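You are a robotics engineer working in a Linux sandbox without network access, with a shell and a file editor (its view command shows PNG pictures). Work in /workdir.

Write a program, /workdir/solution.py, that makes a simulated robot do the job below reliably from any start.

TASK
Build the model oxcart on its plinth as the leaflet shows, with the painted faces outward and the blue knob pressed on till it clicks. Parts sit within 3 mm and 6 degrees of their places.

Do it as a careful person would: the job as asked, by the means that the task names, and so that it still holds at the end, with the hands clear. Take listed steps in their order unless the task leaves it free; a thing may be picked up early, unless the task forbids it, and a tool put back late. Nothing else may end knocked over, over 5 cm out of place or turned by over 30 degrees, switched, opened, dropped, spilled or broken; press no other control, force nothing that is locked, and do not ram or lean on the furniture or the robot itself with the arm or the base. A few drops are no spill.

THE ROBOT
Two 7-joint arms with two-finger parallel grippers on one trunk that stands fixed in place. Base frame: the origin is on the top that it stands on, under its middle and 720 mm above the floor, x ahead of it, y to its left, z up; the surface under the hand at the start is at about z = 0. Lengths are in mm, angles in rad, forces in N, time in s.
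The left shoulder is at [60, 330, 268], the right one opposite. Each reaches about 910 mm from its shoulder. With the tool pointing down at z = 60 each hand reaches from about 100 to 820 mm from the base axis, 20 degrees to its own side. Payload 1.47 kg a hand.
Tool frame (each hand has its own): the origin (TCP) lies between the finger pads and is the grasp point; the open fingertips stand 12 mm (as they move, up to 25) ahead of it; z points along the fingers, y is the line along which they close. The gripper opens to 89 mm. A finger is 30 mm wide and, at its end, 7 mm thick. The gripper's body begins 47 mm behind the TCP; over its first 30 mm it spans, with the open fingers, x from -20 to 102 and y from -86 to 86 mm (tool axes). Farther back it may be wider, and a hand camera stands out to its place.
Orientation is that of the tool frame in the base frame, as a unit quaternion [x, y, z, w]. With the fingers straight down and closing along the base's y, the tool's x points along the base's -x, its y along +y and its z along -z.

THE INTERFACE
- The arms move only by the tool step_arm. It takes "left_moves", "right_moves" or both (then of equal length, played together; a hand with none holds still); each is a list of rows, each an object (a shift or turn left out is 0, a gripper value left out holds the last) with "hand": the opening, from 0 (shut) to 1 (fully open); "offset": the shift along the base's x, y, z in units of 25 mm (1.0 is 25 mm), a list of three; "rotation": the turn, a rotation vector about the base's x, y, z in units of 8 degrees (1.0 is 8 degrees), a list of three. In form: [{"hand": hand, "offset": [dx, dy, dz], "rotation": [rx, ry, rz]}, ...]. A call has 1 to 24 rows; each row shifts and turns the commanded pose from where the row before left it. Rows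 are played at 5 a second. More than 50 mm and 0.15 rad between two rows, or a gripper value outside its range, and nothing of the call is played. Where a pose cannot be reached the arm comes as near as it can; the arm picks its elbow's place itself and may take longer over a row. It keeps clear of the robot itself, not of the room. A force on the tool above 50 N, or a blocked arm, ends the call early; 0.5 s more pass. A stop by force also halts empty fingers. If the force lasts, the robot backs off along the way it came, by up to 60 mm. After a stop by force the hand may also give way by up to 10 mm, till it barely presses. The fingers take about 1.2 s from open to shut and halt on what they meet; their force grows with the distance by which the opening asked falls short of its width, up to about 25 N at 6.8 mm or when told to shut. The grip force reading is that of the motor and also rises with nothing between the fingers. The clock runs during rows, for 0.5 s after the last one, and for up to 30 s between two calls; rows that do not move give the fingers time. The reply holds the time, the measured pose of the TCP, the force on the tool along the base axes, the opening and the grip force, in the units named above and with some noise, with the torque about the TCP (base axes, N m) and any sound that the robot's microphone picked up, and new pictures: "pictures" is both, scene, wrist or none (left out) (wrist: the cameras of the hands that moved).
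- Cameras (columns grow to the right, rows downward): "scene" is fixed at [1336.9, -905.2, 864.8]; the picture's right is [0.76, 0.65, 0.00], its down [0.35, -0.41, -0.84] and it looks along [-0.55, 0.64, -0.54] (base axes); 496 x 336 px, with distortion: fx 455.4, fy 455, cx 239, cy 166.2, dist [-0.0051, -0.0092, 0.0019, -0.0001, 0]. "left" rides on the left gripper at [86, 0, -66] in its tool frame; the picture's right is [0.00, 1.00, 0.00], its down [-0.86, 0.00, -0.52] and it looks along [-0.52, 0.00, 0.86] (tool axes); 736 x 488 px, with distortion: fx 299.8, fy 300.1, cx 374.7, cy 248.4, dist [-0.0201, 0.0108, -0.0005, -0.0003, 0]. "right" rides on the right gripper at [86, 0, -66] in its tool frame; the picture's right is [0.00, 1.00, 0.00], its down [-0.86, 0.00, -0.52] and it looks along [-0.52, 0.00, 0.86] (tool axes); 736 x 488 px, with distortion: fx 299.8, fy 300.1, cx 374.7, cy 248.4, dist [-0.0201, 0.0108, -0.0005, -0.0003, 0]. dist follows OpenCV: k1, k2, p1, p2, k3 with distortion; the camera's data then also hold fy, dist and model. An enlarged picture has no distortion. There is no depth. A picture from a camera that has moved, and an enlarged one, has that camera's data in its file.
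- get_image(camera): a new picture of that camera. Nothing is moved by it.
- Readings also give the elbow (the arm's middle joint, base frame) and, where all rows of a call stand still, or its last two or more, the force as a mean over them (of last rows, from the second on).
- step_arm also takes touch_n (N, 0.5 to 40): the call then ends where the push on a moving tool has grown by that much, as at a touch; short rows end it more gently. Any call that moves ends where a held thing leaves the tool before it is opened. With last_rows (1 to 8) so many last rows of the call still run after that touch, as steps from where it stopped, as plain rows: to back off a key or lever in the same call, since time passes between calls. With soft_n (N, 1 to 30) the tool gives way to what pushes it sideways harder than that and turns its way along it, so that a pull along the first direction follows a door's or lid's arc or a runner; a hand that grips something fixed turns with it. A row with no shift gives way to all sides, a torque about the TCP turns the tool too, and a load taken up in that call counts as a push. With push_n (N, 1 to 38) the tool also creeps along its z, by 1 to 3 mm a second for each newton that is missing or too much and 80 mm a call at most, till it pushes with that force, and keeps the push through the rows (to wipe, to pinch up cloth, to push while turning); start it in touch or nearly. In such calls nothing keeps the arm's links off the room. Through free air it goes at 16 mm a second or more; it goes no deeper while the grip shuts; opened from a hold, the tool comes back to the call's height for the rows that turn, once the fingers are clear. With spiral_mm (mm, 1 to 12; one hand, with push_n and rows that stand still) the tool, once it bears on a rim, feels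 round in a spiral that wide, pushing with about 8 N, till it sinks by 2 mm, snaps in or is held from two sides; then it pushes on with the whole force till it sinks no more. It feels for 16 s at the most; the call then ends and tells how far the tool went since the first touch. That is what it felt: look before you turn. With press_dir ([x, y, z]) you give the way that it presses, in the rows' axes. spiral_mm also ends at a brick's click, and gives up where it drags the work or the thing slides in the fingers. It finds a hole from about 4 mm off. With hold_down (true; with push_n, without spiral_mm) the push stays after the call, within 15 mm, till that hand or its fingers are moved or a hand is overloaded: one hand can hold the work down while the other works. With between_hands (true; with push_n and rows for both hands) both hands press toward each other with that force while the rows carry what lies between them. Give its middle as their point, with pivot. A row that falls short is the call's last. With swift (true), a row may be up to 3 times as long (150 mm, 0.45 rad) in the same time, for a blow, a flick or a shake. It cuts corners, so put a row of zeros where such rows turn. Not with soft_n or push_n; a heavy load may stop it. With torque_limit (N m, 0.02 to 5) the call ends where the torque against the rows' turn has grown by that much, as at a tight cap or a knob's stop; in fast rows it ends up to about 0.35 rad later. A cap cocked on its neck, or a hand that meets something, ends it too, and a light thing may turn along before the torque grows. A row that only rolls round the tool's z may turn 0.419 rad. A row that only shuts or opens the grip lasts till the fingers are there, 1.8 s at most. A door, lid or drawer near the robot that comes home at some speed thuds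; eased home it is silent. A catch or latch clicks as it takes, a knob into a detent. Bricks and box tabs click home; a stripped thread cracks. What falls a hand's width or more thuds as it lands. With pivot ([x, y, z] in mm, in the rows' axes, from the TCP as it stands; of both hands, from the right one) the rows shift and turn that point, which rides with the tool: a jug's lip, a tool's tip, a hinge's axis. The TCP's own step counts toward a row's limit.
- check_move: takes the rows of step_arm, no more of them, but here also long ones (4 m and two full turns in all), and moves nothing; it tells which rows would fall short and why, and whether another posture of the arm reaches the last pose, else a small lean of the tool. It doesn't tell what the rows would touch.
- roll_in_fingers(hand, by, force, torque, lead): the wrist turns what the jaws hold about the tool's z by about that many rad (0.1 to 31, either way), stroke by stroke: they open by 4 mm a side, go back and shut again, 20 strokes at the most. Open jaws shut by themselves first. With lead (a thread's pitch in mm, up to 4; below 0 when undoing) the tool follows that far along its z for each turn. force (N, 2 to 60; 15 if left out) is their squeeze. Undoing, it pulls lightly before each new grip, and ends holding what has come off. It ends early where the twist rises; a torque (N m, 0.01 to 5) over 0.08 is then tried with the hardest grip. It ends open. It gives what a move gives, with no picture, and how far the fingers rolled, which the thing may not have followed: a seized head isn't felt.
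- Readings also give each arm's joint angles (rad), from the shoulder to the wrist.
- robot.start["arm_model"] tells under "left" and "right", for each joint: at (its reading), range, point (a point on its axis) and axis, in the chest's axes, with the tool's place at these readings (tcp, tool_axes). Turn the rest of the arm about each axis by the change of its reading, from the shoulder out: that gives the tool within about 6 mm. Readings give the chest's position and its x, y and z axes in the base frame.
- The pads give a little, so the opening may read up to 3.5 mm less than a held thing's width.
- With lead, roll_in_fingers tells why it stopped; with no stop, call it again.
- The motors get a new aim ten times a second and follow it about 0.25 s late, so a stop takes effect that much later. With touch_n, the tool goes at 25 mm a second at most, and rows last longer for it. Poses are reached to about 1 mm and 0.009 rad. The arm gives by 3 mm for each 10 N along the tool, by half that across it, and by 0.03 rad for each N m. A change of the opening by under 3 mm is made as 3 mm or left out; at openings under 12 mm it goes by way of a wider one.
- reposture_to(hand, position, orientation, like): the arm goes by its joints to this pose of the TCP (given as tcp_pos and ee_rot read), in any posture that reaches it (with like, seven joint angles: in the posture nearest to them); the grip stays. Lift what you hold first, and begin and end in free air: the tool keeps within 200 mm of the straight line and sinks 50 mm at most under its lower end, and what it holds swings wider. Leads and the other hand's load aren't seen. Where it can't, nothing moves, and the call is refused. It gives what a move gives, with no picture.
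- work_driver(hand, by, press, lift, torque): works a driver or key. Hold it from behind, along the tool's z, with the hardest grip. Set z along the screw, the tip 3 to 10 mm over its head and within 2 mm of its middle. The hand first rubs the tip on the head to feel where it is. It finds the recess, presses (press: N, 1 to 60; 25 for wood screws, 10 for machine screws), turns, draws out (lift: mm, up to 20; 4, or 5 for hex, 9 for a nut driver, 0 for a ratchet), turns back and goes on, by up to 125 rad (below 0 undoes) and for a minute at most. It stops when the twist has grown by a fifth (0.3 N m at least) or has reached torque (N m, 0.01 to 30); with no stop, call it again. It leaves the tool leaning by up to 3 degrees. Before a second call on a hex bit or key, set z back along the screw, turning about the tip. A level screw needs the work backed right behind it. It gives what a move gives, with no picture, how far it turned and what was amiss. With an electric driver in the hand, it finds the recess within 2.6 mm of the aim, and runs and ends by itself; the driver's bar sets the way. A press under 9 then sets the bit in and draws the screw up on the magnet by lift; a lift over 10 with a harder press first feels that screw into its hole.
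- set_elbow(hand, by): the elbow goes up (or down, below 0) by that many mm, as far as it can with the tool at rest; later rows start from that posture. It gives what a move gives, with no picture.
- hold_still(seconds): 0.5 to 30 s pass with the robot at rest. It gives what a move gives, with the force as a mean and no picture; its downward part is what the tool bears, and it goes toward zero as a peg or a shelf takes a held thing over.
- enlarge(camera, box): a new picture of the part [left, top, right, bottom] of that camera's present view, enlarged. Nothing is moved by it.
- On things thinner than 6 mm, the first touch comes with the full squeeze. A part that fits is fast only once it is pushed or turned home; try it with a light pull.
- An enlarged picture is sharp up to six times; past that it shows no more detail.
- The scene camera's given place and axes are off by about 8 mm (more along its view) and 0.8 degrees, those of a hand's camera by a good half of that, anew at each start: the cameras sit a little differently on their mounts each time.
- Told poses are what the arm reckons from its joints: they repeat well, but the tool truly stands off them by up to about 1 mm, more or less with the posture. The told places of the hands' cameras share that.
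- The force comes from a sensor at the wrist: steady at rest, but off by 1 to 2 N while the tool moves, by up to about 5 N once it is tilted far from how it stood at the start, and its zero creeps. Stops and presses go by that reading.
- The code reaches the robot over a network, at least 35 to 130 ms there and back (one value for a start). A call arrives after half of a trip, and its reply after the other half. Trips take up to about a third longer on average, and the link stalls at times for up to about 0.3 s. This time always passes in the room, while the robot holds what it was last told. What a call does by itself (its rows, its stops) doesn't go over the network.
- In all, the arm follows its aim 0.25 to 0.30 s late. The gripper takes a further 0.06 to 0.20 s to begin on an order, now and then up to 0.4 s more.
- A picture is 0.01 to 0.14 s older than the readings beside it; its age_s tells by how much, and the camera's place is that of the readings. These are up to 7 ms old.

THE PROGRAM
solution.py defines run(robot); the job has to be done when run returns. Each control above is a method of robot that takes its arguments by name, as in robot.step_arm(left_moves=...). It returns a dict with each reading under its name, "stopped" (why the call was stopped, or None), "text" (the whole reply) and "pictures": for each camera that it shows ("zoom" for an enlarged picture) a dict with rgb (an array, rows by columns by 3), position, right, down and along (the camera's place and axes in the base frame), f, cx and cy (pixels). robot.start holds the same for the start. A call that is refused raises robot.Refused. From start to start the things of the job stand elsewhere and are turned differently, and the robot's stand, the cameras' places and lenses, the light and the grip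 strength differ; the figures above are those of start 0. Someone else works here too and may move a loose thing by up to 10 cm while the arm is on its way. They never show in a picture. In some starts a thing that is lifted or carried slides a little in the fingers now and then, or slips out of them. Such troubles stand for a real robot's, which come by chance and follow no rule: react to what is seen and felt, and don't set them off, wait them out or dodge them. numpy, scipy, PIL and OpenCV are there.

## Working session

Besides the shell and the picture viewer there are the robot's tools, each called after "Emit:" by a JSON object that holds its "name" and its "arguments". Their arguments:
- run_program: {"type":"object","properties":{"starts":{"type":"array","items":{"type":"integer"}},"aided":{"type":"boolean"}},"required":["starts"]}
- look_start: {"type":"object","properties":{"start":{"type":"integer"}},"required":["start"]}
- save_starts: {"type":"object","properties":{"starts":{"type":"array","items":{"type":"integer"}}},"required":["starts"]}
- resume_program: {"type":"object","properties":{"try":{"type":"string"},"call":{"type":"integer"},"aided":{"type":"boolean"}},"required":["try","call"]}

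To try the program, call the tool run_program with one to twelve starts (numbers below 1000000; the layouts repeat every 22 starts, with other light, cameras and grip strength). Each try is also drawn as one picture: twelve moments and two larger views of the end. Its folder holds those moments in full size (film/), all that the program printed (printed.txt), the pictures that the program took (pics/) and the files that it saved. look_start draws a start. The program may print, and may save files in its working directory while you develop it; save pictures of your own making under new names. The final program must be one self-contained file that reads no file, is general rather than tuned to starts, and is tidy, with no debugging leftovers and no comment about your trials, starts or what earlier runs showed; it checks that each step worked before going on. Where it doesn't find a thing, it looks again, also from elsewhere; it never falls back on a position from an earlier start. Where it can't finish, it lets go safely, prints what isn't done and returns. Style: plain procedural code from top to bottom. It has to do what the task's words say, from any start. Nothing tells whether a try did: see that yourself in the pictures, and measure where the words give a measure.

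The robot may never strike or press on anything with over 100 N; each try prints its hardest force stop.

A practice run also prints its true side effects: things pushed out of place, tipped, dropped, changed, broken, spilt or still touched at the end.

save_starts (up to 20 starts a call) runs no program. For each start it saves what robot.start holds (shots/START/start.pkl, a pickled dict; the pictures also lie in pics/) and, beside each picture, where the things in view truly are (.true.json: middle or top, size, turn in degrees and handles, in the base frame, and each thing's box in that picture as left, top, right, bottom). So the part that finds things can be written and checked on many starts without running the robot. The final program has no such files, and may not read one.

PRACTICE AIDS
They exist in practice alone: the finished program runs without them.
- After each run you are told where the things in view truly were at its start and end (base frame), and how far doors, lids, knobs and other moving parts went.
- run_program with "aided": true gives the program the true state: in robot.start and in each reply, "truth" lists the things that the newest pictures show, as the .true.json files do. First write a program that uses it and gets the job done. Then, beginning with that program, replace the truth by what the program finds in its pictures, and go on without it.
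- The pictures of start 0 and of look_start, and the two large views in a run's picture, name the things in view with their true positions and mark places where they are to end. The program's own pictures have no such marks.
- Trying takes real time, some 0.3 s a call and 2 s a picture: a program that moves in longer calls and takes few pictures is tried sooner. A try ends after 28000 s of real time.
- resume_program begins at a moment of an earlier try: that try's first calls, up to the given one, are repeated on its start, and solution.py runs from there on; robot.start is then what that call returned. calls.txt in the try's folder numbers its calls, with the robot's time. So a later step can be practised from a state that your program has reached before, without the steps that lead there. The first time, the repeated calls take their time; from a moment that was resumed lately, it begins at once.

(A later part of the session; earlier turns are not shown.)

```bash
cd /workdir/src; sed -n 165,280p e_find.py; sed -n 1,100p f_arm.py
```

```text
            inside = carry(inverse(pose), np.r_[spot[:2], pose[2, 3]])[:2]
            if (inside > corners.min(0)[:2]).all() and (inside < corners.max(0)[:2]).all():
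                level = max(level, carry(pose, corners)[:, 2].mean() + np.ptp(corners[:, 2]) / 2)
    return level


def on_ground(kind, pose):
    """A thing's pose, shifted so that it touches level ground with its centre over the origin."""
    corners = carry(pose, shape_of(kind)["corners"])
    return shift(*-(corners.min(0) + corners.max(0))[:2] / 2, -corners[:, 2].min()) @ pose


def rests_of(kind):
    """The ways in which a thing can rest on level ground."""
    upright, on_end, on_flank, upended = np.eye(4), turn(X, 90), turn(Y, 90), turn(X, 180)
    turns = dict(wheel=[on_end, turn(X, -90), upright], pin=[upright, on_end], sack=[upright, on_end], knob=[upright, on_end],
                 chassis=[upright, upended], side=[on_end, turn(X, -90)], gate=[on_end, upright], bar=[upright, on_flank], yoke=[upright, on_flank, upended])
    return [on_ground(kind, rest) for rest in turns.get(kind, [upright])]


def likely_spots(shape, scenes, area, heights, count):
    """The places in an area where most of a shape's chief paint shows that nothing known accounts for."""
    paints = shape["skin"][:, 6].astype(int)
    size = np.sqrt(sum(ConvexHull(solid["corners"]).area for solid in shape["solids"] if not solid.get("flat"))) / 8
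    cell = max(4.0, size / 4)
    grid = np.stack(np.meshgrid(*(np.arange(low, high, cell) for low, high in np.transpose(area)), heights, indexing="ij"), -1)
    votes, seen = np.zeros(grid.shape[:3]), np.zeros(grid.shape[:3])
    for scene in scenes:
        evidence, shown = paint_evidence(scene, grid, np.bincount(paints[paints > 1]).argmax())
        votes, seen = votes + np.maximum(evidence, 0), seen + shown
    votes *= grid[..., 2] < cv2.dilate(height_map("left"), np.ones((9, 9)))[cells_of(grid)] + shape["radius"] + 10
    votes = cv2.GaussianBlur(votes / (seen + 1.5), (0, 0), size / cell / 1.5).reshape(-1)
    grid, spots = grid.reshape(-1, 3), []
    while len(spots) < count and votes.max() > 0.01:
        spots.append(grid[votes.argmax()])
        votes[np.linalg.norm(grid - spots[-1], axis=1) < 2.5 * size] = 0
    return spots


def rough_guesses(kind, scenes, area, rests, anyhow):
    """Poses of a thing that roughly explain the colours in an area, best first: (merit, pose, its ground pose, scenes)."""
    shape, dice = shape_of(kind), STATE["dice"]
    heights = np.arange(8, 180, 12) if anyhow else np.unique([carry(rest, shape["centre"])[2].round() + 4 for rest in rests])
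    guesses = []
    for spot in likely_spots(shape, scenes, area, heights, 4 if shape["radius"] > 150 else 6):
        near = [scene for scene in scenes if in_picture(scene, project(scene, scene["to_camera"], spot), -shape["radius"] / 2)]
        starts = [(shift(*spot[:2], ground_level(spot)) @ rest, (1, 1, 0, 0, 0, 1), 250) for rest in rests]
        starts += [(shift(*spot - shape["centre"]), np.ones(6), 1000)] * bool(anyhow)
        for (pose, free, count), quarter in itertools.product(starts * bool(near), range(4)):
            steps = np.c_[dice.normal(0, 0.2 * shape["radius"] + 1, (count, 3)), dice.uniform(-np.pi, np.pi, (count, 2)),
                          (dice.random(count) + quarter - 2) * np.pi / 2] * free
            poses = moved_poses(pose, shift(*carry(pose, shape["centre"])), steps)
            merits = merit(shape, poses, near, 60 + int(shape["radius"])) * len(near) / (len(near) + 1)
            guesses.append((merits.max(), poses[merits.argmax()], not all(free), near))
    return sorted(guesses, key=lambda guess: -guess[0])


def likeness(thing, views):
    """From 0 to 1: how well the views bear out that a thing is where it is thought to be."""
    edges, paint, count = agreement(thing, views)
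    return edges * paint * count / (count + 30)


def unsupported(thing):
    """How far a thing would float over, or sink into, the table and what stands on it."""
    points = carry(pose_of(thing), shape_of(thing["kind"])["cloud"][::2])
    gaps = [depth_inside(shape_of(each["kind"]), carry(inverse(pose_of(each)), points)).min() for each in STATE["things"] if not each.get("lost")]
    return abs(min(gaps + [points[:, 2].min()]))


def is_double(thing):
    """Whether a candidate is merely a known thing of its kind, seen again."""
    shape = shape_of(thing["kind"])
    inner = carry(pose_of(thing), shape["skin"][:200, :3] - 2 * shape["skin"][:200, 3:6])
    return any((depth_inside(shape, carry(inverse(pose_of(known)), inner)) < 0).mean() > 0.2
               for known in STATE["things"] if known["kind"] == thing["kind"] and not known.get("lost"))


def settle(thing, views):
    """Fits a candidate to the views' edges and gives it a score."""
    radius = shape_of(thing["kind"])["radius"]
    adjust(views, [thing], [thing], [reach for reach in (30, 24, 18, 12, 9, 6, 4) if reach < radius / 9] + [3, 2, 2])
    odd = 0.005 * ((thing["step"] / thing["slack"]) ** 2).sum() + 0.05 * (pose_of(thing)[2, 2] < 0.8) + is_double(thing)
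    if thing["slack"] is FREE:
        odd += 0.04
        seat(thing, None, pose_of(thing), slack((50, 50, 2), (5, 5, 50)))
    return likeness(thing, views) - odd - 0.03 * np.clip(unsupported(thing) - 1.5, 0, 10) * (radius < 150), thing


def search(kind, views, area, anyhow, hints=()):
    """Candidates for a thing that is not yet known, at rest on the ground, lying anyhow or near a hinted pose: (score, thing), best first."""
    shape = shape_of(kind)
    large = shape["radius"] > 150
    guesses = []
    scenes = [known_scene(view) for view in views]
    for _, pose, grounded, near in rough_guesses(kind, scenes, area, rests_of(kind), anyhow)[:8]:
        tilt = 12 if not grounded else 0.3 if large else 4
        rise = 6 if not grounded else tilt / 3
        spread = slack((2 + shape["radius"] / 8,) * 2 + (rise,), (tilt, tilt, 10))
        worth, better = best_pose_near(shape, pose, shift(*carry(pose, shape["centre"])), spread, near)
        thing = seat(dict(kind=kind), None, pose, slack((50, 50, rise), (tilt, tilt, 50)) if grounded else FREE)
        guesses.append((worth * len(near) / (len(near) + 1), set_pose(thing, better), near))
    guesses.sort(key=lambda guess: -guess[0])
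    things = [thing for _, thing, _ in guesses[:2 if large else 4]]
    if things and kind == "plinth":
        things[1:] = [seat(dict(kind=kind), None, pose_of(things[0]) @ HALF_TURN, things[0]["slack"])]
    found = [settle(thing, views) for thing in things + [seat(dict(kind=kind), None, hint, FREE) for hint in hints]]
    for _ in range(0 if not found else 16 if large else 3):
        score, best = max(found, key=lambda pair: pair[0])
        if not large:
            leaning = best_pose_near(shape, pose_of(best), shift(*centre_of(best)), slack(3, 15), scenes)[1]
            found.append(settle(seat(dict(kind=kind), None, leaning, FREE), views))
        elif score < 0.5:
            beside = pose_of(best) @ twist(STATE["dice"].normal(0, slack((25, 12, 0), (0, 0, 5))))
            found.append(settle(seat(dict(kind=kind), None, beside, best["slack"]), views))
    return sorted(found, key=lambda pair: -pair[0])


# ---------------------------------------------------------------- moving the arms

WIDEST = 88.8
CELL = 3.5
DOWN = turn(X, 180)


class Trouble(Exception):
    """Something went otherwise than planned; the text says what."""


class NoWay(Trouble):
    """A hand cannot get to a place; nothing has moved."""


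def call(control, **arguments):
    """Uses one of the robot's controls and notes how the hands then stand."""
    try:
        reply = getattr(STATE["robot"], control)(**arguments)
    except STATE["robot"].Refused as refusal:
        raise Trouble(f"{control} was refused ({refusal})") from refusal
    note_readings(reply)
    STATE["heard"] += str(reply.get("heard") or "")
    return reply


def note_readings(reply):
    for hand in HANDS:
        if hand + "_tcp_pos" in reply:
            told = shift(*reply[hand + "_tcp_pos"])
            told[:3, :3] = Rotation.from_quat(reply[hand + "_ee_rot"]).as_matrix()
            STATE["stances"][hand] = dict(told=told, width=reply[hand + "_width"], error=STATE["errors"][hand],
                                          angles=np.array(reply[hand + "_joint angles"]),
                                          force=np.array(reply.get(hand + "_mean force", reply[hand + "_ft_force"])))


def tool(hand):
    return tool_pose(STATE["stances"][hand])


def other(hand):
    return HANDS[hand == "left"]


def held_by(hand):
    return [thing for thing in STATE["things"] if thing["parent"] == hand]


def apart(first, second):
    """The distance (mm) and the angle (degrees) between two poses."""
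    step = untwist(inverse(first) @ second)
    return np.linalg.norm(step[:3]), np.degrees(np.linalg.norm(step[3:]))


def between(start, goal, share):
    """The pose that lies so far along the straight way from one pose to another."""
    return start @ twist(share * untwist(inverse(start) @ goal))


def arm_at(hand, angles):
    """The tool's pose at these joint angles, with each joint's axis and a point on it."""
    model = STATE["arms"][hand]
    pose, axes, points = STATE["chest"], [], []
    for axis, point, angle in zip(unit(np.array(model["axis"])), np.array(model["point"]), angles - model["at"]):
        axes.append(pose[:3, :3] @ axis)
        points.append(carry(pose, point))
        link = twist(np.r_[0, 0, 0, axis * angle])
        link[:3, 3] = point - link[:3, :3] @ point
        pose = pose @ link
    end = shift(*model["tcp"])
    end[:3, :3] = np.transpose(model["tool_axes"])
    return pose @ end, np.array(axes), np.array(points)


def angles_for(hand, goal, like=None):
    """Joint angles that put the tool at a pose, with the elbow up or like the given ones; None where there are none."""
    model = STATE["arms"][hand]
    wrist = goal[:3, 3] - 200 * goal[:3, 2] - carry(STATE["chest"], np.array(model["point"][0]))
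    if np.linalg.norm(wrist) > 730:
        return None
    angles = np.array([np.arctan2(wrist[1], wrist[0]) * model["axis"][0][2], 0.2, 0, 1.5, 0, 1.2, 0]) if like is None else like.copy()
    if like is None:
        pose, axes, _ = arm_at(hand, angles)
        angles[6] = axes[6] @ pose[:3, 2] * np.arctan2(goal[:3, 0] @ pose[:3, 1], goal[:3, 0] @ pose[:3, 0])
    free = [0, 1, 3, 4, 5, 6]
    for _ in range(30):
        pose, axes, points = arm_at(hand, angles)
        error = np.r_[(goal - pose)[:3, 3] / 300, cv2.Rodrigues(goal[:3, :3] @ pose[:3, :3].T)[0][:, 0]]
        if np.linalg.norm(error) < 2e-3:
            angles[6] = angles[6] if like is not None else (angles[6] + np.pi) % (2 * np.pi) - np.pi
            return angles if joint_room(hand, angles) > 0.03 else None
        rates = np.c_[np.cross(axes, pose[:3, 3] - points) / 300, axes][free].T
        change = np.linalg.solve(rates.T @ rates + 1e-3 * np.eye(6), rates.T @ error)
        angles[free] += change / max(1, np.abs(change).max() / 0.4)
    return None


def joint_room(hand, angles):
```

```bash
cd /workdir/src; cat g_look.py h_plan.py
```

```text
# ---------------------------------------------------------------- looking

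LOOSE_PARTS = ("yoke", "bar", "bar", "sack", "sack", "knob", "pin", "pin")
# Views of the left half of the table: the spot looked at, the heading from which, and the lean.
SURVEY = [(380, 400, 180, 35), (540, 240, 135, 35), (540, 400, 90, 20), (520, 40, 45, 20),
          (620, 240, 0, 20), (470, 300, 315, 10), (380, 80, 270, 35), (460, 320, 225, 35)]
CONVINCING = 0.22


def look(hand, zoom_on=None):
    """A view from a hand's camera: all of it, or enlarged about a spot."""
    call("hold_still", seconds=0.5)
    if zoom_on is None:
        view = make_view(hand, call("get_image", camera=hand)["pictures"][hand], STATE["stances"])
        STATE["lenses"][hand] = dict(hand=hand, lens=view["lens"], on_tool=view["on_tool"], size=np.array(view["rgb"].shape[1::-1]))
        return view
    whole = dict(STATE["lenses"][hand], stances=STATE["stances"])
    part = whole["size"] * np.clip(100 / np.linalg.norm(camera_pose(whole)[:3, 3] - zoom_on), 0.25, 0.6)
    corner = np.clip(project(whole, inverse(camera_pose(whole)), zoom_on) - part / 2, 0, whole["size"] - part)
    return make_view(hand, call("enlarge", camera=hand, box=[int(n) for n in (*corner, *corner + part)])["pictures"]["zoom"], STATE["stances"])


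def viewpoint(spot, heading, lean, distance):
    """The tool pose whose camera sees a spot from this heading, lean and distance."""
    return shift(*spot) @ turn(Z, heading) @ turn(Y, lean - 20) @ DOWN @ shift(*-CAMERA_AT - distance * turn(Y, -20)[:3, 2])


def go_and_see(hand, targets, eyes, distances, sweep=()):
    """Puts a free hand where its camera sees these points, from a direction unlike those of the given eyes.

    It keeps out of the sweep, the (shape, pose) pairs through which the other hand is going to move.
    """
    around, options, spot = surroundings(hand), [], targets.mean(0)
    around["cloud"] = np.concatenate([around["cloud"]] + [carry(pose, shape["cloud"]) for shape, pose in sweep])
    set_width(hand, WIDEST)
    for heading, lean, distance in itertools.product(range(0, 360, 30), (15, 35, 55), distances):
        pose = viewpoint(spot, heading, lean, distance)
        eye = carry(pose, CAMERA_AT)
        alike = max([(unit(eye - spot) @ unit(earlier - spot)) ** 2 for earlier in eyes], default=0)
        cost = 4 * max(alike - 0.3, 0) + 6 * hidden(targets, eye, around["shapes"]).mean() + distance / 150 + abs(lean - 35) / 100
        options.append((cost + apart(tool(hand), pose)[1] / 600, pose))
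    for _, pose in sorted(options, key=lambda option: option[0]):
        angles = angles_for(hand, pose)
        if angles is not None and strain(hand, angles) < 1 and load_gap(hand, pose, around, 30) == 30 and arm_gap(hand, angles, around) > 30:
            try:
                travel(hand, pose)
                return True
            except NoWay:
                continue
    return False


def views_of(spot, count, distances, enlarged=False):
    """Views of a spot from several directions, by the free hand that is nearest to it."""
    hand = HANDS[int(spot[1] < 0)]
    hand = other(hand) if held_by(hand) else hand
    park(other(hand))
    views = []
    while len(views) < count and go_and_see(hand, spot + 6 * np.r_[np.eye(3), -np.eye(3)[:2]], [camera_pose(view)[:3, 3] for view in views], distances):
        views.append(look(hand, spot if enlarged else None))
    return views


def survey_views():
    """Views of the whole table, each hand seeing its own half."""
    views = []
    for hand, side in zip(HANDS, SIGNS):
        park(other(hand))
        for x, y, heading, lean in SURVEY * (not held_by(hand)):
            set_width(hand, WIDEST)
            try:
                travel(hand, viewpoint((x, side * y, 0), side * heading, lean, 370))
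                views.append(look(hand))
            except Trouble:
                continue
    return views


def find(kind, views, area, anyhow=False, hints=()):
    """A thing of this kind that is not yet known, or None. A doubtful one is looked at from nearer by."""
    tried = []
    for score, thing in search(kind, views, area, anyhow, hints):
        spot = centre_of(thing)
        if score > 2 * CONVINCING or score > CONVINCING and shape_of(kind)["radius"] > 150:
            return thing
        if score > -0.03 and all(np.linalg.norm(spot - earlier) > 30 for earlier in tried):
            tried.append(spot)
            reach = 15 + shape_of(kind)["radius"] / 2
            closer = views_of(spot, 3, (190, 250, 320) if reach < 70 else (370,), reach < 30)
            for score, thing in search(kind, closer, np.array([spot[:2] - reach, spot[:2] + reach]), reach < 70, [pose_of(thing)])[:1]:
                if score > CONVINCING:
                    return thing
    return None


def find_anywhere(kind, views):
    """Finds a thing in these views of the table or else in new ones."""
    for attempt in range(3):
        thing = find(kind, views, table_area(), attempt > 0 and shape_of(kind)["radius"] < 150)
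        if thing:
            return thing
        if attempt == 1:
            views = [view for spot in itertools.product((330, 620), (-420, -140, 140, 420)) for view in views_of(np.r_[spot, 0], 2, (300,))]
    raise Trouble(f"a {kind} is nowhere to be seen")


def find_table(views):
    """Fits the table's edges, and with them the higher table and the mill that stand to its left."""
    tables, fits = STATE["tables"], []
    for aside in (-45, -15, 15, 45):
        tables["step"] = np.array([0, aside, 0, 0, 0, 0.0])
        adjust(views, [tables], [tables], (30, 20, 12, 6, 3))
        fits.append((agreement(tables, views)[0], tables["step"]))
    tables["step"] = max(fits, key=lambda fit: fit[0])[1]


def survey():
    """Learns how the cameras sit and where all things are."""
    views, fingers = survey_views(), []
    for hand in HANDS:
        own = [view for view in views if view["hand"] == hand]
        balance_colours(own)
        fingers.append(calibrate_on_fingers(own))
    find_table(views)
    for tray, parts in HOLDERS.items():
        holder = find_anywhere("full_" + tray, views)
        seat(holder, None, pose_of(holder), RESTING)["kind"] = tray
        STATE["things"] += [holder] + [seat(dict(kind=kind), holder, place, slack((1.5, 1, 0.7), (2, 1, 1))) for kind, place in parts]
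    STATE["built"]["plinth"] = find_anywhere("plinth", views)
    STATE["things"].append(STATE["built"]["plinth"])
    things = STATE["things"][1:]
    adjust(views, things, things + errors_in(views) + list(STATE["mounts"].values()), (6, 4, 3, 2, 2), fingers)
    for kind in ("leaflet", *LOOSE_PARTS):
        STATE["things"].append(find_anywhere(kind, views))


def find_again(thing):
    """Looks for a lost thing, first near the spot where it was and then all over the table."""
    near = centre_of(thing)[:2]
    views = views_of(np.r_[np.clip(near, (300, -480), (660, 480)), 20], 3, (300, 350))
    area = np.clip([near - 180, near + 180], *table_area())
    found = (find(thing["kind"], views, area, False, [pose_of(thing)]) or find(thing["kind"], views, area, True)
             or find_anywhere(thing["kind"], survey_views()))
    thing.update(found, lost=False)


# ---------------------------------------------------------------- choosing grips

# How far a hand stands back from a part to look at it, and how wide it opens for that.
BACK_OFF, PEEPING = 55.0, 60
# For each part its holds: the point between the pads, the line of closing, the width there, and how poor a hold it is.
HOLDS = dict(
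    chassis=[((42, 0, 3), Y, 16, 0), ((60, 0, 3), Y, 16, 1), ((85, 0, 3), Y, 16, 3)] + [((0, s * 42, 0), X, 22, 4) for s in SIGNS],
    wheel=[((0, 0, 31), Y, 11.4, 0), ((0, 0, 45), Y, 11.4, 2), ((0, 10, 0), X, 28, 3), ((0, -10, 0), X, 28, 3)],
    pin=[((0, 0, 31), Y, 12.8, 0), ((0, 0, 2), Y, 4.7, 2), ((0, 0, 20.2), Z, 40.5, 4)],
    side=[((x, 0, z), Y, 7.6, abs(x) / 60 + (z > 40)) for x in (0, 30, -30) for z in (30, 44)] + [((x, 0, 25.6), Z, 51.3, 3) for x in (0, 30, -30)],
    gate=[((0, 0, 36), Y, 6.4, 0), ((0, 0, 49), Y, 6.4, 1), ((0, 0, 28.4), X, 77.4, 4)] + [((x, 0, 28.4), Z, 56.8, 3) for x in (0, 20, -20)],
    sack=[((0, 0, 70), Y, 29, 0), ((0, 0, 38), Y, 48, 2), ((0, 0, 22), Y, 48, 2.5)],
    bar=[((0, y, z), axis, width, abs(y) / 60) for y in (0, 25, -25) for z, axis, width in ((8.2, X, 16), (5.75, Z, 11.5))],
    yoke=[((0, 0, 16), X, 15.4, 0), ((0, 0, 10.8), Z, 21.6, 4)]
    + [hold for s in SIGNS for hold in (((0, s * 32, 16), X, 15.4, 1.5), ((0, s * 54, 12.5), Z, 25, 2))],
    knob=[((0, 0, 10), Y, 18.2, 0), ((0, 0, 10.3), Z, 20.6, 4)])


@functools.lru_cache(None)
def symmetries(kind):
    """The turns that leave a part as it is."""
    if kind in SPIN_AXIS:
        return [turn(SPIN_AXIS[kind], angle) for angle in range(0, 360, 15)]
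    return [np.eye(4)] if kind in ("chassis", "side") else [np.eye(4), HALF_TURN]


@functools.lru_cache(None)
def grips_of(kind):
    """The ways to take a part: each the tool's pose in the part's frame, the width, and a cost."""
    grips = []
    on_pad = [*itertools.product((13, 9, 5), (0, 7, -7)), (3.5, 0), (3.5, 11), (3.5, -11)]
    for (point, axis, width, cost), sign, pitch, (depth, aside) in itertools.product(HOLDS[kind], SIGNS, range(0, 360, 15), on_pad):
        ahead = -Z if axis[2] == 0 else Y
        frame = shift(*point)
        frame[:3, :3] = np.c_[np.cross(sign * axis, ahead), sign * axis, ahead]
        if pitch == 0 if axis is SPIN_AXIS.get(kind) else sign > 0 or kind not in SPIN_AXIS:
            grips.append(dict(tool=frame @ turn(Y, pitch) @ shift(-aside, 0, depth - tip_ahead(width)), width=width, point=point,
                              cost=cost + ((13 - depth) / 8) ** 2 + abs(aside) / 14))
    return grips


def lean_cost(pose):
    return (np.arccos(np.clip(-pose[2, 2], -1, 1)) / 0.6) ** 2


def stand_at(hand, kind, grip, pose, lead, around):
    """What it costs to stand in a grip on a part at this pose, and to come or go along the lead: (cost, opening)."""
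    at = pose @ grip["tool"]
    shut, back = hand_shape(round(grip["width"])), at @ shift(0, 0, -BACK_OFF)
    cloud = np.r_[around["cloud"], carry(pose, shape_of(kind)["cloud"])]
    tight = gap_to(around["cloud"], shut, at, 4)
    if tight < 0:
        return np.inf, None
    postures = [angles_for(hand, where) for where in (at, back, shift(*lead) @ at)]
    cost = max(strain(hand, angles) for angles in postures)
    if cost == np.inf or arm_gap(hand, postures[0], around) < 15:
        return np.inf, None
    cost += 3 * (hidden(carry(pose, shape_of(kind)["skin"][:12, :3]), carry(back, CAMERA_AT), around["shapes"]).mean() > 0.7)
    cost += 2 * sum(max(apart(at, earlier)) < 16 for earlier in STATE["tried"] if np.abs(earlier - at).max() < 16)
    tight = min([tight, gap_to(cloud, hand_shape(PEEPING), back, 4)] + [gap_to(around["cloud"], shut, shift(*share * lead) @ at, 4) for share in (0.2, 0.5, 1)])
    options = []
    for spare in (18, 12, 7):
        opening = min(grip["width"] + spare, WIDEST)
        gap = min(gap_to(cloud, hand_shape(round(opening)), between(at, back, share), min(tight, 4)) for share in (0, 0.25, 0.55, 1))
        options.append((cost + (18 - spare) / 20 + (4 - gap) ** 2 / 3 if gap >= 0 else np.inf, opening))
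    return min(options)


def best_stand(hand, kind, grip, poses, lead, around, limit):
    """Of a part's equal poses, the one where a grip stands best, if it costs less than the limit."""
    best = dict(cost=limit, pose=None)
    for pose in sorted(poses, key=lambda pose: lean_cost(pose @ grip["tool"])):
        cost = lean_cost(pose @ grip["tool"]) + max(pose[1, 3] * (-1 if hand == "left" else 1) + 50, 0) / 400
        if cost < best["cost"] - 0.1:
            further, opening = stand_at(hand, kind, grip, pose, lead, around)
            best = dict(cost=cost + further, pose=pose, opening=opening) if cost + further < best["cost"] else best
    return best


def fits(kind, grip):
    """Whether the hand keeps clear of the very part that it takes in this grip."""
    if "fits" not in grip:
        grip["fits"] = depth_inside(hand_shape(round(grip["width"] + 3)), carry(inverse(grip["tool"]), shape_of(kind)["cloud"])).min() > 0.2
    return grip["fits"]


def equal_poses(kind, pose):
    return [pose @ symmetry for symmetry in symmetries(kind)]


def least_lean(poses, grip):
    """The cost of the least lean that a hand has in this grip, on a part at one of these poses."""
    return (np.arccos(np.clip(-(np.array(poses)[:, 2, :3] @ grip["tool"][:3, 2]).min(), -1, 1)) / 0.6) ** 2


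def grip_in(hand):
    """The grip in which a hand now holds its part."""
    thing = held_by(hand)[0]
    return dict(tool=inverse(pose_of(thing)) @ tool(hand), width=thing["width"])


def way_off(thing):
    """The shift that frees a part from where it lies: off the axle for a wheel that sits on it, else straight up."""
    if thing["kind"] == "wheel" and "chassis" in STATE["built"]:
        chassis = pose_of(STATE["built"]["chassis"])
        x, y, z = (inverse(chassis) @ pose_of(thing))[:3, 3]
        if np.hypot(x, z) < 10 and abs(y) < 114:
            return chassis[:3, 1] * (np.copysign(118, y) - y)
    return max(40, ENTRY[thing["kind"]][2] + 5) * Z


def sweep_of(stand, grip):
    """The (shape, pose) pairs through which an open hand moves to a stand."""
    return [(hand_shape(round(max(stand["opening"], PEEPING * (back > 50)))), stand["pose"] @ grip["tool"] @ shift(0, 0, -back)) for back in (0, 25, BACK_OFF)]


def plan_fetch(things, goals=None, lead=None, handover=False, ignored=(), limit=16):
    """The best thing, hand and grip for picking one of the things up, or None.

    With goal poses, the grip has to suit one of these as well, or else to let the other hand take over in one that does.
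    """
    options, best, direct, sequels = [], None, goals and not handover, {}
    for thing in things:
        starts = np.array(equal_poses(thing["kind"], pose_of(thing)))
        for grip in grips_of(thing["kind"]):
            leans = least_lean(starts, grip), least_lean(goals, grip) if direct else 0
            if max(leans) < 4.5:
                options.append((grip["cost"] + sum(leans), leans, thing, starts, grip))
    around = {(hand, id(thing)): surroundings(hand, [thing, *ignored], False) for hand in HANDS for thing in things}
    takers = {hand: suited_grips(other(hand), things[0]["kind"], goals, lead, [*things, *ignored]) for hand in HANDS if handover}
    for bound, leans, thing, starts, grip in sorted(options, key=lambda option: option[0]):
        if bound > limit - 0.3:
            break
        for hand in HANDS if fits(thing["kind"], grip) else ():
            near, key = around[hand, id(thing)], (hand, id(grip))
            if direct and key not in sequels:
                sequels[key] = best_stand(hand, thing["kind"], grip, goals, lead, near, limit - grip["cost"] - leans[0])
            later = sequels[key] if direct else dict(cost=0, pose=np.eye(4))
            if later["pose"] is None:
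                continue
            stand = best_stand(hand, thing["kind"], grip, starts, way_off(thing), near, limit - grip["cost"] - later["cost"])
            if stand["pose"] is not None and (not handover or plan_handover(thing, hand, grip, takers[hand])):
                limit = grip["cost"] + stand["cost"] + later["cost"]
                best = dict(thing=thing, hand=hand, opening=stand["opening"], width=grip["width"], cost=limit,
                            tool=inverse(pose_of(thing)) @ stand["pose"] @ grip["tool"],
                            sweep=sweep_of(stand, grip) + (sweep_of(later, grip) if direct else []))
    return best


def both_can_stand(poses, but=()):
    """Whether the arms reach these poses of both tools at ease, clear of each other and of the things."""
    postures = {hand: angles_for(hand, poses[hand]) for hand in HANDS}
    if sum(strain(hand, postures[hand]) for hand in HANDS) > 1:
        return False
    return all(arm_gap(hand, postures[hand], dict(surroundings(hand, but, False), spine=arm_spine(other(hand), postures[other(hand)]))) > 15
               for hand in HANDS)


def meeting_place(thing, tools):
    """A pose of a part in the air at which both hands can stand in these grips on it, or None."""
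    turns, shape = np.tile(np.eye(4), (1500, 1, 1)), shape_of(thing["kind"])
    turns[:, :3, :3] = Rotation.random(len(turns), random_state=0).as_matrix()
    ease = sum((turns @ tools[hand])[:, :3, 2] @ (0.2, -0.7 * side, -0.7) + 0.1 * (turns @ tools[hand])[:, 2, 0] for hand, side in zip(HANDS, SIGNS))
    cloud, middle = surroundings("left", [thing], False)["cloud"], pose_of(STATE["built"]["plinth"])[1, 3]
    for index, (aside, height) in itertools.product(np.argsort(-ease)[:25], ((-220, 170), (220, 190), (-170, 240), (170, 240), (0, 300))):
        pose = shift(490, middle + aside, height) @ turns[index] @ shift(*-shape["centre"])
        loads = [(shape, pose)] + [(hand_shape(60), pose @ tools[hand] @ shift(0, 0, -back)) for hand in HANDS for back in (0, 130)]
        if (all(gap_to(cloud, load, at, 35) == 35 for load, at in loads)
                and all(both_can_stand({hand: pose @ tools[hand] @ shift(0, 0, -back) for hand in HANDS}, [thing]) for back in (0, 130))):
            return pose
    return None


def suited_grips(hand, kind, goals, lead, but):
    """Some good grips at each hold in which a hand can set a part in at one of the goal poses, best first."""
    around, suited = surroundings(hand, but, False), []
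    ranked = sorted(grips_of(kind), key=lambda grip: grip["cost"] + least_lean(goals, grip))
    for point in {hold[0] for hold in HOLDS[kind]}:
        grips = itertools.islice((grip for grip in ranked if grip["point"] == point and least_lean(goals, grip) < 4.5 and fits(kind, grip)), 40)
        costs = [(grip["cost"] + best_stand(hand, kind, grip, goals, lead, around, 8)["cost"], grip) for grip in grips]
        suited += sorted([(cost, grip) for cost, grip in costs if cost < grip["cost"] + 8], key=lambda pair: pair[0])[:12]
    return [grip for _, grip in sorted(suited, key=lambda pair: pair[0])]


def plan_handover(thing, giver, held, grips):
    """How and where the other hand can take over a part in one of these grips from a hand that has it in the held grip; or None."""
    kind, taker, aloft = thing["kind"], other(giver), shift(0, 0, 1000)
    in_way = np.concatenate([carry(aloft @ held["tool"] @ shift(0, 0, -back), hand_shape(round(min(held["width"] + spare, WIDEST)))["cloud"])
                             for spare, back in ((0, 0), (12, 0), (12, 25), (12, BACK_OFF))])
    for grip, symmetry in itertools.product(grips, symmetries(kind)[::3 if kind in SPIN_AXIS else 1]):
        opening, at = min(grip["width"] + 14, WIDEST), symmetry @ grip["tool"]
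        if np.linalg.norm(carry(at, 14 * Z) - carry(held["tool"], 14 * Z)) > 22 and all(
                gap_to(in_way, hand_shape(round(width)), aloft @ at @ shift(0, 0, -back), 4) == 4
                for width, back in ((grip["width"], 0), (opening, 0), (opening, 25), (PEEPING, BACK_OFF), (PEEPING, 130))):
            meeting = meeting_place(thing, {giver: held["tool"], taker: at})
            if meeting is not None:
                return dict(thing=thing, hand=taker, opening=opening, width=grip["width"], tool=at, meeting=meeting, cost=grip["cost"])
    return None


def plan_rest(hand):
    """Where a hand can set down what it holds: on level ground, clear of the other things and well away from the cart.

    A part that cannot be laid down in this grip is stood on the ground as it hangs.
    """
    thing, grip, around = held_by(hand)[0], grip_in(hand), surroundings(hand, (), False)
    kind, (low, high) = thing["kind"], table_area()
    heights = height_map(hand)
    ground = np.zeros_like(heights)
    ground[tuple(slice(*ends) for ends in cells_of(np.array([low + (120, 15), high - 20])))] = 1
    rooms = {level: cv2.distanceTransform((ground * (np.abs(heights - level) < 2.5)).astype(np.uint8), cv2.DIST_L2, 3) * CELL for level in (0, 8)}
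    busy = surroundings(hand, [each for each in STATE["things"] if each["kind"] not in ("plinth", "floor", "leaflet")], False)["cloud"][::4, :2]
    spots = np.mgrid[low[0] + 130:high[0]:20, low[1]:high[1]:20].reshape(2, -1).T
    costs = np.linalg.norm(spots - tool(hand)[:2, 3], axis=1) / 4 + 3 * np.maximum(90 + shape_of(kind)["radius"] - cdist(spots, busy).min(1), 0)
    for rests in (rests_of(kind), [on_ground(kind, pose_of(thing))]):
        options, lowest = [], [min(equal_poses(kind, rest), key=lambda pose: lean_cost(pose @ grip["tool"])) for rest in rests]
        for rest, yaw, level in itertools.product(lowest, range(0, 360, 45), rooms):
            pose = turn(Z, yaw) @ rest
            room = rooms[level][cells_of(spots[:, None] + carry(pose, shape_of(kind)["skin"][:150, :3])[:, :2])].min(1)
            options += [(cost + 60 * lean_cost(pose @ grip["tool"]) - 5 * min(free, 45), shift(*spot, level) @ pose)
                        for spot, cost, free in zip(spots, costs, room) if free > 6 and lean_cost(pose @ grip["tool"]) < 4.5]
        options.sort(key=lambda option: option[0])
        for first in range(0, min(len(options), 400), 20):
            stand = best_stand(hand, kind, grip, [pose for _, pose in options[first:first + 20]], 40 * Z, around, 8)
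            if stand["pose"] is not None:
                return stand
    return None
```

```bash
cd /workdir/src; cat i_job.py
```

```text
# ---------------------------------------------------------------- taking and placing parts

# The leaflet's steps: the part's name, which ends with its kind, what it sits on, and its pose there.
STEPS = [("chassis", "plinth", shift(-50, 0, 72)),
         ("left wheel", "chassis", shift(0, 66, 0)), ("right wheel", "chassis", HALF_TURN @ shift(0, 66, 0)),
         ("left pin", "chassis", shift(0, 87, -11.5)), ("right pin", "chassis", shift(0, -87, -11.5)),
         ("floor", "chassis", shift(0, 0, 11)),
         ("left side", "floor", shift(0, 44.5, 10)), ("right side", "floor", HALF_TURN @ shift(0, 44.5, 10)),
         ("front gate", "floor", shift(62, 0, 10) @ turn(Z, 90)), ("rear gate", "floor", shift(-62, 0, 10) @ turn(Z, 90)),
         ("front sack", "floor", shift(28, 0, 10)), ("rear sack", "floor", shift(-28, 0, 10)),
         ("front bar", "floor", shift(62, 0, 67.3)), ("rear bar", "floor", shift(-62, 0, 67.3)),
         ("yoke", "chassis", shift(176.1, 0, 3)), ("knob", "chassis", shift(176.1, 0, 25.3))]
# From a part's place to where it just comes free, in its own axes.
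ENTRY = dict(chassis=12 * Z, wheel=44.6 * Y, pin=19.5 * Z, floor=9.6 * Z, side=9.5 * Z, gate=57 * Z, sack=57 * Z, bar=12.2 * Z,
             yoke=25.5 * Z, knob=10.8 * Z)
# How loosely a part sits in its place, and in the fingers.
PLAY = dict(chassis=slack(0.3, (0.5, 0.3, 0.4)), wheel=slack((0.3, 1.5, 0.3), 1), pin=slack((0.3, 0.3, 0.5), 1), floor=slack(0.3, (0.3, 1, 0.3)),
            side=slack(0.3, (1, 0.2, 0.2)), gate=slack(0.6, 0.7), sack=slack((2, 2, 0.3), 0.5), bar=slack(0.5, 0.4),
            yoke=slack(0.4, (2, 1, 3)), knob=slack((0.3, 0.3, 3), 1))
# The kind of part that keeps a part from coming out again.
LOCKED_BY = dict(plinth="plinth", chassis="wheel", wheel="pin", floor="side", side="gate", gate="bar", yoke="knob")
IN_HAND = slack((2, 0.3, 2), (0.6, 4, 0.6))
HOVER = 18.0


def family_of(thing):
    """A thing with all that it sits on and all that sits on these."""
    return [member for member in STATE["things"] if root_of(member) is root_of(thing)]


def loose_parts(*kinds):
    return [thing for thing in STATE["things"] if thing["kind"] in kinds and not among(thing, STATE["built"].values())]


def lose(thing, why):
    """Notes that a thing has to be looked for again."""
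    seat(thing, None, pose_of(thing), FREE)["lost"] = True
    raise Trouble(f"the {thing['kind']} {why}")


def refit(views, things, reaches=(5, 3, 2, 1.5, 1)):
    adjust(views, things, things + errors_in(views), reaches)


def make_sure_of(thing, views, spread, frame, others=()):
    """Fits a thing at one of the other poses or within the spread, in the given frame, if the views bear that out better. Returns its likeness."""
    edges = agreement(thing, views)[0]
    if edges < 0.88:
        pose, guesses = pose_of(thing), [(1.04 * likeness(thing, views), thing["step"])]
        starts = [(guess, (2.5, 2, 1.5, 1)) for guess in others]
        if edges < 0.7:
            scenes = [known_scene(view, thing) for view in views]
            starts += [(best_pose_near(shape_of(thing["kind"]), pose, frame, share * spread, scenes)[1], (5, 4, 3, 2, 1.5, 1)) for share in (0.5, 1, 1)]
        for guess, reaches in starts:
            adjust(views, [set_pose(thing, guess)], [thing], reaches)
            guesses.append((likeness(thing, views), thing["step"]))
        thing["step"] = max(guesses, key=lambda guess: guess[0])[1]
    return likeness(thing, views)


def see_in_hand(hand, views):
    """Whether the views bear out how a part lies in the fingers. It may have slid down between them, or tilted."""
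    thing, across = held_by(hand)[0], tool(hand)[:3, 1]
    downward = across * across[2] - Z
    for play, spread in ((thing["slack"], slack((6, 0.3, 6), (0.5, 12, 0.5))), (slack(3, 8), slack(4, 10))):
        thing["slack"] = play
        make_sure_of(thing, views, spread, tool(hand), [shift(*slide * downward) @ pose_of(thing) for slide in range(-6, 22, 3)])
        edges, _, count = agreement(thing, views)
        if edges > 0.6 or count < 15:
            return True
    return False


def check_hold(hand):
    for thing in held_by(hand):
        if STATE["stances"][hand]["width"] < max(thing["width"] - 9, 1.5):
            lose(thing, "slipped out of the fingers")


def take(plan):
    """Takes a part, from where it lies or out of the other hand, and draws it clear."""
    hand, thing = plan["hand"], plan["thing"]
    giver = other(hand) if held_by(other(hand)) else None
    park(hand if giver else other(hand))
    set_width(hand, max(plan["opening"], PEEPING))
    STATE["tried"].append(pose_of(thing) @ plan["tool"])
    if giver:
        travel(giver, plan["meeting"] @ grip_in(giver)["tool"])
        travel(hand, pose_of(thing) @ plan["tool"] @ shift(0, 0, -130))
    travel(hand, pose_of(thing) @ plan["tool"] @ shift(0, 0, -BACK_OFF))
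    views, expected = [look(hand)] + [look(giver) for _ in held_by(other(hand))], pose_of(thing)
    check_hold(other(hand))
    refit(views, family_of(thing))
    if giver:
        see_in_hand(giver, views)
    elif make_sure_of(thing, views, slack(3, 4), shift(*centre_of(thing))) < 0.6 * CONVINCING and agreement(thing, views)[2] > 15:
        lose(thing, "is not where it was")
    goal = pose_of(thing) @ plan["tool"]
    if apart(goal, expected @ plan["tool"])[0] > 2 and gap_to(surroundings(hand, [thing])["cloud"], hand_shape(round(plan["opening"])), goal, 0) < -1:
        raise Trouble(f"the {thing['kind']} lies otherwise than it seemed")
    set_width(hand, plan["opening"])
    go(hand, goal @ shift(0, 0, -30), 12)
    if not move({hand: goal}, 3, touch_n=6) and apart(tool(hand), goal)[0] > 1.5:
        go(hand, goal, 3)
    if apart(tool(hand), goal)[0] > 3 or not max(plan["width"] - 7, 1.5) < set_width(hand, 0) < plan["width"] + 4:
        set_width(hand, plan["opening"])
        go(hand, goal @ shift(0, 0, -BACK_OFF), 12)
        if giver:
            raise Trouble(f"the {thing['kind']} could not be handed over")
        lose(thing, "did not come between the fingers")
    slid, former = untwist(inverse(tool(hand)) @ goal) * (1, 0, 1, 0, 1, 0), thing.get("width")
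    seat(thing, hand, twist(slid) @ inverse(plan["tool"]), IN_HAND).update(width=plan["width"], doubted=False)
    if giver:
        set_width(giver, former + 12)
        go(giver, aim_of(giver) @ shift(0, 0, -130), 12)
    else:
        go(hand, shift(*way_off(thing)) @ aim_of(hand), 6)
    check_hold(hand)


def let_go(hand, opening, parent, place):
    """Opens the fingers and draws them back from a part, which then sits on the parent at about this place."""
    thing = held_by(hand)[0]
    last = pose_of(thing)
    set_width(hand, opening)
    set_pose(seat(thing, parent, place, slack(3, 4)), last)
    go(hand, aim_of(hand) @ shift(0, 0, -BACK_OFF), 10)


def withdraw(hand):
    """Draws a hand that stands close to something away from it: with its part, or else back or up, whichever is freer."""
    around, start = surroundings(hand), tool(hand)
    if load_gap(hand, start, around, 12) < 12:
        ways = [shift(*way_off(thing)) @ start for thing in held_by(hand)] or [shift(0, 0, 60) @ start, start @ shift(0, 0, -60)]
        go(hand, max(ways, key=lambda way: sum(load_gap(hand, between(start, way, share), around, 25) for share in (0.2, 0.5, 1))), 12)


def put_down(hand):
    """Sets what a hand holds on a free spot."""
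    stand = plan_rest(hand)
    if stand is None:
        raise Trouble(f"there is no free spot for the {held_by(hand)[0]['kind']}")
    goal = stand["pose"] @ grip_in(hand)["tool"]
    park(other(hand))
    travel(hand, shift(0, 0, 30) @ goal)
    move({hand: shift(0, 0, -6) @ goal}, 2, touch_n=3)
    check_hold(hand)
    let_go(hand, stand["opening"], None, stand["pose"])


def clear_away(sweep, but=None, margin=3):
    """Sets aside the loose parts that lie within these (shape, pose) pairs. Returns whether there were any."""
    things = [thing for thing in loose_parts(*HOLDS) if thing["parent"] is None and thing is not but]
    things = [thing for thing in things if any(depth_inside(shape, carry(inverse(pose) @ pose_of(thing), shape_of(thing["kind"])["cloud"])).min() < margin
                                               for shape, pose in sweep)]
    for thing in things:
        plan = plan_fetch([thing])
        if plan is None:
            raise Trouble(f"a {thing['kind']} is in the way and there is no grip on it")
        take(plan)
        put_down(plan["hand"])
    return bool(things)


def fetch(kind, goals, lead):
    """Picks up a part of this kind: in a grip that suits its place, or else in one that allows a handover, or else anyhow."""
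    parts, others = loose_parts(kind), [thing for thing in loose_parts(*HOLDS) if thing["parent"] is None]
    clear_away([(shape_of(kind), shift(*share * lead) @ goals[0]) for share in (0, 0.3, 0.6, 1)], parts[0] if len(parts) == 1 else None)
    for _ in range(3):
        wishes = itertools.product(((goals, False, 11), (goals, True, 12), (goals, False, 20), (None, False, 20)), ((), others))
        plans = (plan_fetch(parts, places, lead + 15 * Z, handover, ignored, limit) for (places, handover, limit), ignored in wishes)
        plan = next(filter(None, plans), None)
        if plan is None:
            lose(parts[0], "cannot be gripped as it seems to lie")
        if not clear_away(plan["sweep"], plan["thing"]):
            break
    take(plan)


def cart_agreement(views):
    """The share of the cart's outline that the views bear out."""
    edges, _, counts = np.transpose([agreement(thing, views) for thing in STATE["built"].values()])
    return edges @ counts / (counts.sum() + 1)


def see_cart(views, more=()):
    """Fits the cart and some more things to the views. The plinth slides easily, so it is also sought a little farther off."""
    built, plinth = list(STATE["built"].values()), STATE["built"]["plinth"]
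    refit(views, built + list(more))
    if cart_agreement(views) < 0.7:
        for thing in built[1:]:
            thing["step"] = np.zeros(6)
        adjust(views, built, [plinth], (16, 12, 9, 6, 4))
        refit(views, built + list(more))
    if cart_agreement(views) < 0.45:
        lose(plinth, "is not where it was")


def watch_cart(hand, thing, spot):
    """Fits the cart and a part at it to new pictures. With a spot, the other hand's camera looks there too."""
    views = [look(hand)] + ([] if spot is None else [look(other(hand), spot)])
    check_hold(hand)
    see_cart(views, [thing])
    if thing["parent"] == hand and not see_in_hand(hand, views):
        withdraw(hand)
        put_down(hand)
        lose(thing, "lay askew in the fingers")
    return views


def line_up(hand, goal, way):
    """Brings the part in a hand more nearly onto its way than the arm does by itself. Returns the shift by which it is aimed off for that."""
    foot, offset = (inverse(tool(hand)) @ pose_of(held_by(hand)[0]))[:3, 3], np.zeros(3)
    for _ in range(5):
        go(hand, shift(*offset) @ goal, 8)
        call("hold_still", seconds=0.5)
        miss = np.cross(way, np.cross(carry(goal, foot) - carry(tool(hand), foot), way))
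        if np.linalg.norm(miss) < 0.6:
            break
        offset = offset + 0.6 * miss
    return shift(*offset)


def push_home(hand, kind, goal, way, spiral):
    """Pushes the part in a hand along the way till the tool is at the goal, feeling for the hole in so wide a spiral. Returns how far short it stays."""
    mouth = np.linalg.norm(ENTRY[kind]) - 2.5
    for _ in range(4):
        move({hand: shift(*way) @ goal}, 1.5, touch_n=4)
        call("hold_still", seconds=0.5)
        check_hold(hand)
        if (goal - tool(hand))[:3, 3] @ way > mouth and spiral:
            move({hand: aim_of(hand)}, push_n=8, spiral_mm=spiral, press_dir=list(way))
            spiral = 0
        short = (goal - tool(hand))[:3, 3] @ way
        if not (4 if kind == "knob" else 1.2) < short < mouth:
            break
    return short


def watch_joint(hand, stand, lead):
    """Brings the other hand's camera to see a held part and what it is to enter. Returns the spot it looks at, or None."""
    thing, cloud = held_by(hand)[0], surroundings(hand, (), False)["cloud"]
    shape = shape_of(thing["kind"])
    mating = cloud[depth_inside(shape, carry(inverse(stand["pose"]), cloud)) < 2]
    targets = np.r_[carry(pose_of(thing), shape["skin"][:40, :3]), mating[np.argsort(-mating @ lead)[:20]] + HOVER * Z]
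    seen = go_and_see(other(hand), targets, [carry(tool(hand), CAMERA_AT)], (250, 320, 390), sweep_of(stand, grip_in(hand)))
    return targets.mean(0) - HOVER * Z if seen else None


def insert(hand, stand, name, parent):
    """Carries the part in a hand to its place on the cart, pushes it home and lets go."""
    thing = held_by(hand)[0]
    kind, place = thing["kind"], inverse(pose_of(parent)) @ stand["pose"]
    lead, depth = stand["pose"][:3, :3] @ ENTRY[kind], np.linalg.norm(ENTRY[kind])

    def aim(short):
        return pose_of(parent) @ place @ shift(*short * unit(ENTRY[kind])) @ inverse(pose_of(thing)) @ tool(hand)

    park(other(hand))
    travel(hand, shift(0, 0, HOVER) @ aim(depth + 4))
    spot = watch_joint(hand, stand, lead)
    watch_cart(hand, thing, spot)
    if apart(aim(0), stand["pose"] @ grip_in(hand)["tool"])[0] > 6 or load_gap(hand, aim(depth + 4), surroundings(hand), 1) < -1:
        raise Trouble(f"the {kind} or the cart has shifted")
    STATE["tried"].append(aim(0))
    if kind == "knob":
        STATE["heard"] = ""
    for attempt in range(8):
        go(hand, aim(depth + 4), 8)
        watch_cart(hand, thing, spot)
        way = unit((aim(0) - aim(1))[:3, 3])
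        nudge = shift(*np.cross(way, STATE["dice"].normal(0, min(0.25 * attempt, 0.8), 3)))
        offset = line_up(hand, nudge @ aim(4 if kind == "sack" else depth + 3), way) @ nudge
        # A spiral presses hard enough to tip the body off the chassis, if it bears on the body's rear end.
        spiral = 0 if name.startswith("rear") or kind == "wheel" else 3 if kind in ("yoke", "knob") else min(attempt, 2)
        short = push_home(hand, kind, offset @ aim(0), way, spiral)
        if kind == "wheel" and short < 12:
            watch_cart(hand, thing, spot)
            short = push_home(hand, kind, offset @ aim(0), way, spiral)
        if short < (1.5 if kind == "wheel" else 4.5) and apart(tool(hand), aim(short))[0] < 4.5:
            let_go(hand, stand["opening"], parent, place)
            set_width(hand, PEEPING)
            return confirm(name, thing, watch_cart(hand, thing, spot))
        go(hand, shift(*(short - depth - 4) * way) @ aim_of(hand), 6)
    STATE["shaken"] = True
    put_down(hand)
    lose(thing, "does not go into its place")


def confirm(name, thing, views):
    """Counts a part as built if the views show it in its place, or not much better anywhere near it."""
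    STATE["built"].pop(name, None)
    best = make_sure_of(thing, views, slack(4, 6), shift(*centre_of(thing)))
    seen = pose_of(thing)
    adjust(views, [seat(thing, thing["parent"], thing["seat"], PLAY[thing["kind"]])], [thing], (2, 1.5, 1))
    if likeness(thing, views) < 0.72 * max(best, CONVINCING):
        set_pose(thing, seen)
        if best < CONVINCING:
            lose(thing, "is not to be seen in its place")
    weights = dict(knob=(1, 1, 0.4), wheel=(0.5, 1, 0.5)).get(thing["kind"], (1, 1, 1))
    distance, angle = apart(twist(thing["step"] * (*weights, 1, 1, 1)), np.eye(4))
    if distance > 2.2 or angle > 4.5:
        seat(thing, None, seen, slack(3, 4))
        raise Trouble(f"the {name} does not sit in its place")
    STATE["built"][name] = thing


def inspect():
    """Looks the cart over. A part that has left its place is struck off, to be set in again."""
    built = STATE["built"]
    views = views_of(carry(pose_of(built["plinth"]), np.array([-10, 0, 100])), 4, (280, 340))
    see_cart(views)
    for name, thing in list(built.items()):
        edges, _, count = agreement(thing, views)
        locked = any(part["kind"] == LOCKED_BY.get(thing["kind"]) for part in built.values())
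        if count > 30 and not locked and (edges < 0.5 or np.linalg.norm(thing["step"][:3]) > 2.2):
            thing["slack"] = slack(3, 4)
            confirm(name, thing, views)


def fit_part(name, parent, place):
    """Brings a part to its place, changing hands where the first grip does not suit. One that seems to be nearly there gets a second look first."""
    kind = name.split()[-1]
    goals, lead = equal_poses(kind, pose_of(parent) @ place), (pose_of(parent) @ place)[:3, :3] @ ENTRY[kind]
    for thing, goal in itertools.product(loose_parts(kind), goals):
        pose = pose_of(thing)
        if thing["parent"] is None and not thing.get("doubted") and apart(pose, goal)[0] < 6 and apart(pose, goal)[1] < 10:
            views = views_of(centre_of(thing), 3, (220, 280, 340), True)
            set_pose(seat(thing, parent, inverse(pose_of(parent)) @ goal, slack(3, 4)), pose)["doubted"] = True
            see_cart(views, [thing])
            return confirm(name, thing, views)
    if not any(held_by(hand) for hand in HANDS):
        fetch(kind, goals, lead)
    for fresh in (True, False):
        hand = next(hand for hand in HANDS if held_by(hand))
        thing, grip = held_by(hand)[0], grip_in(hand)
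        stand = best_stand(hand, kind, grip, goals, lead + 15 * Z, surroundings(hand, (), False), 20)
        plan = fresh and stand["cost"] > 11 and plan_handover(thing, hand, grip, suited_grips(other(hand), kind, goals, lead + 15 * Z, [thing]))
        if not plan:
            break
        take(plan)
    if stand["pose"] is None:
        put_down(hand)
        raise Trouble(f"no grip was found in which the {kind} can be set in")
    insert(hand, stand, name, parent)
```

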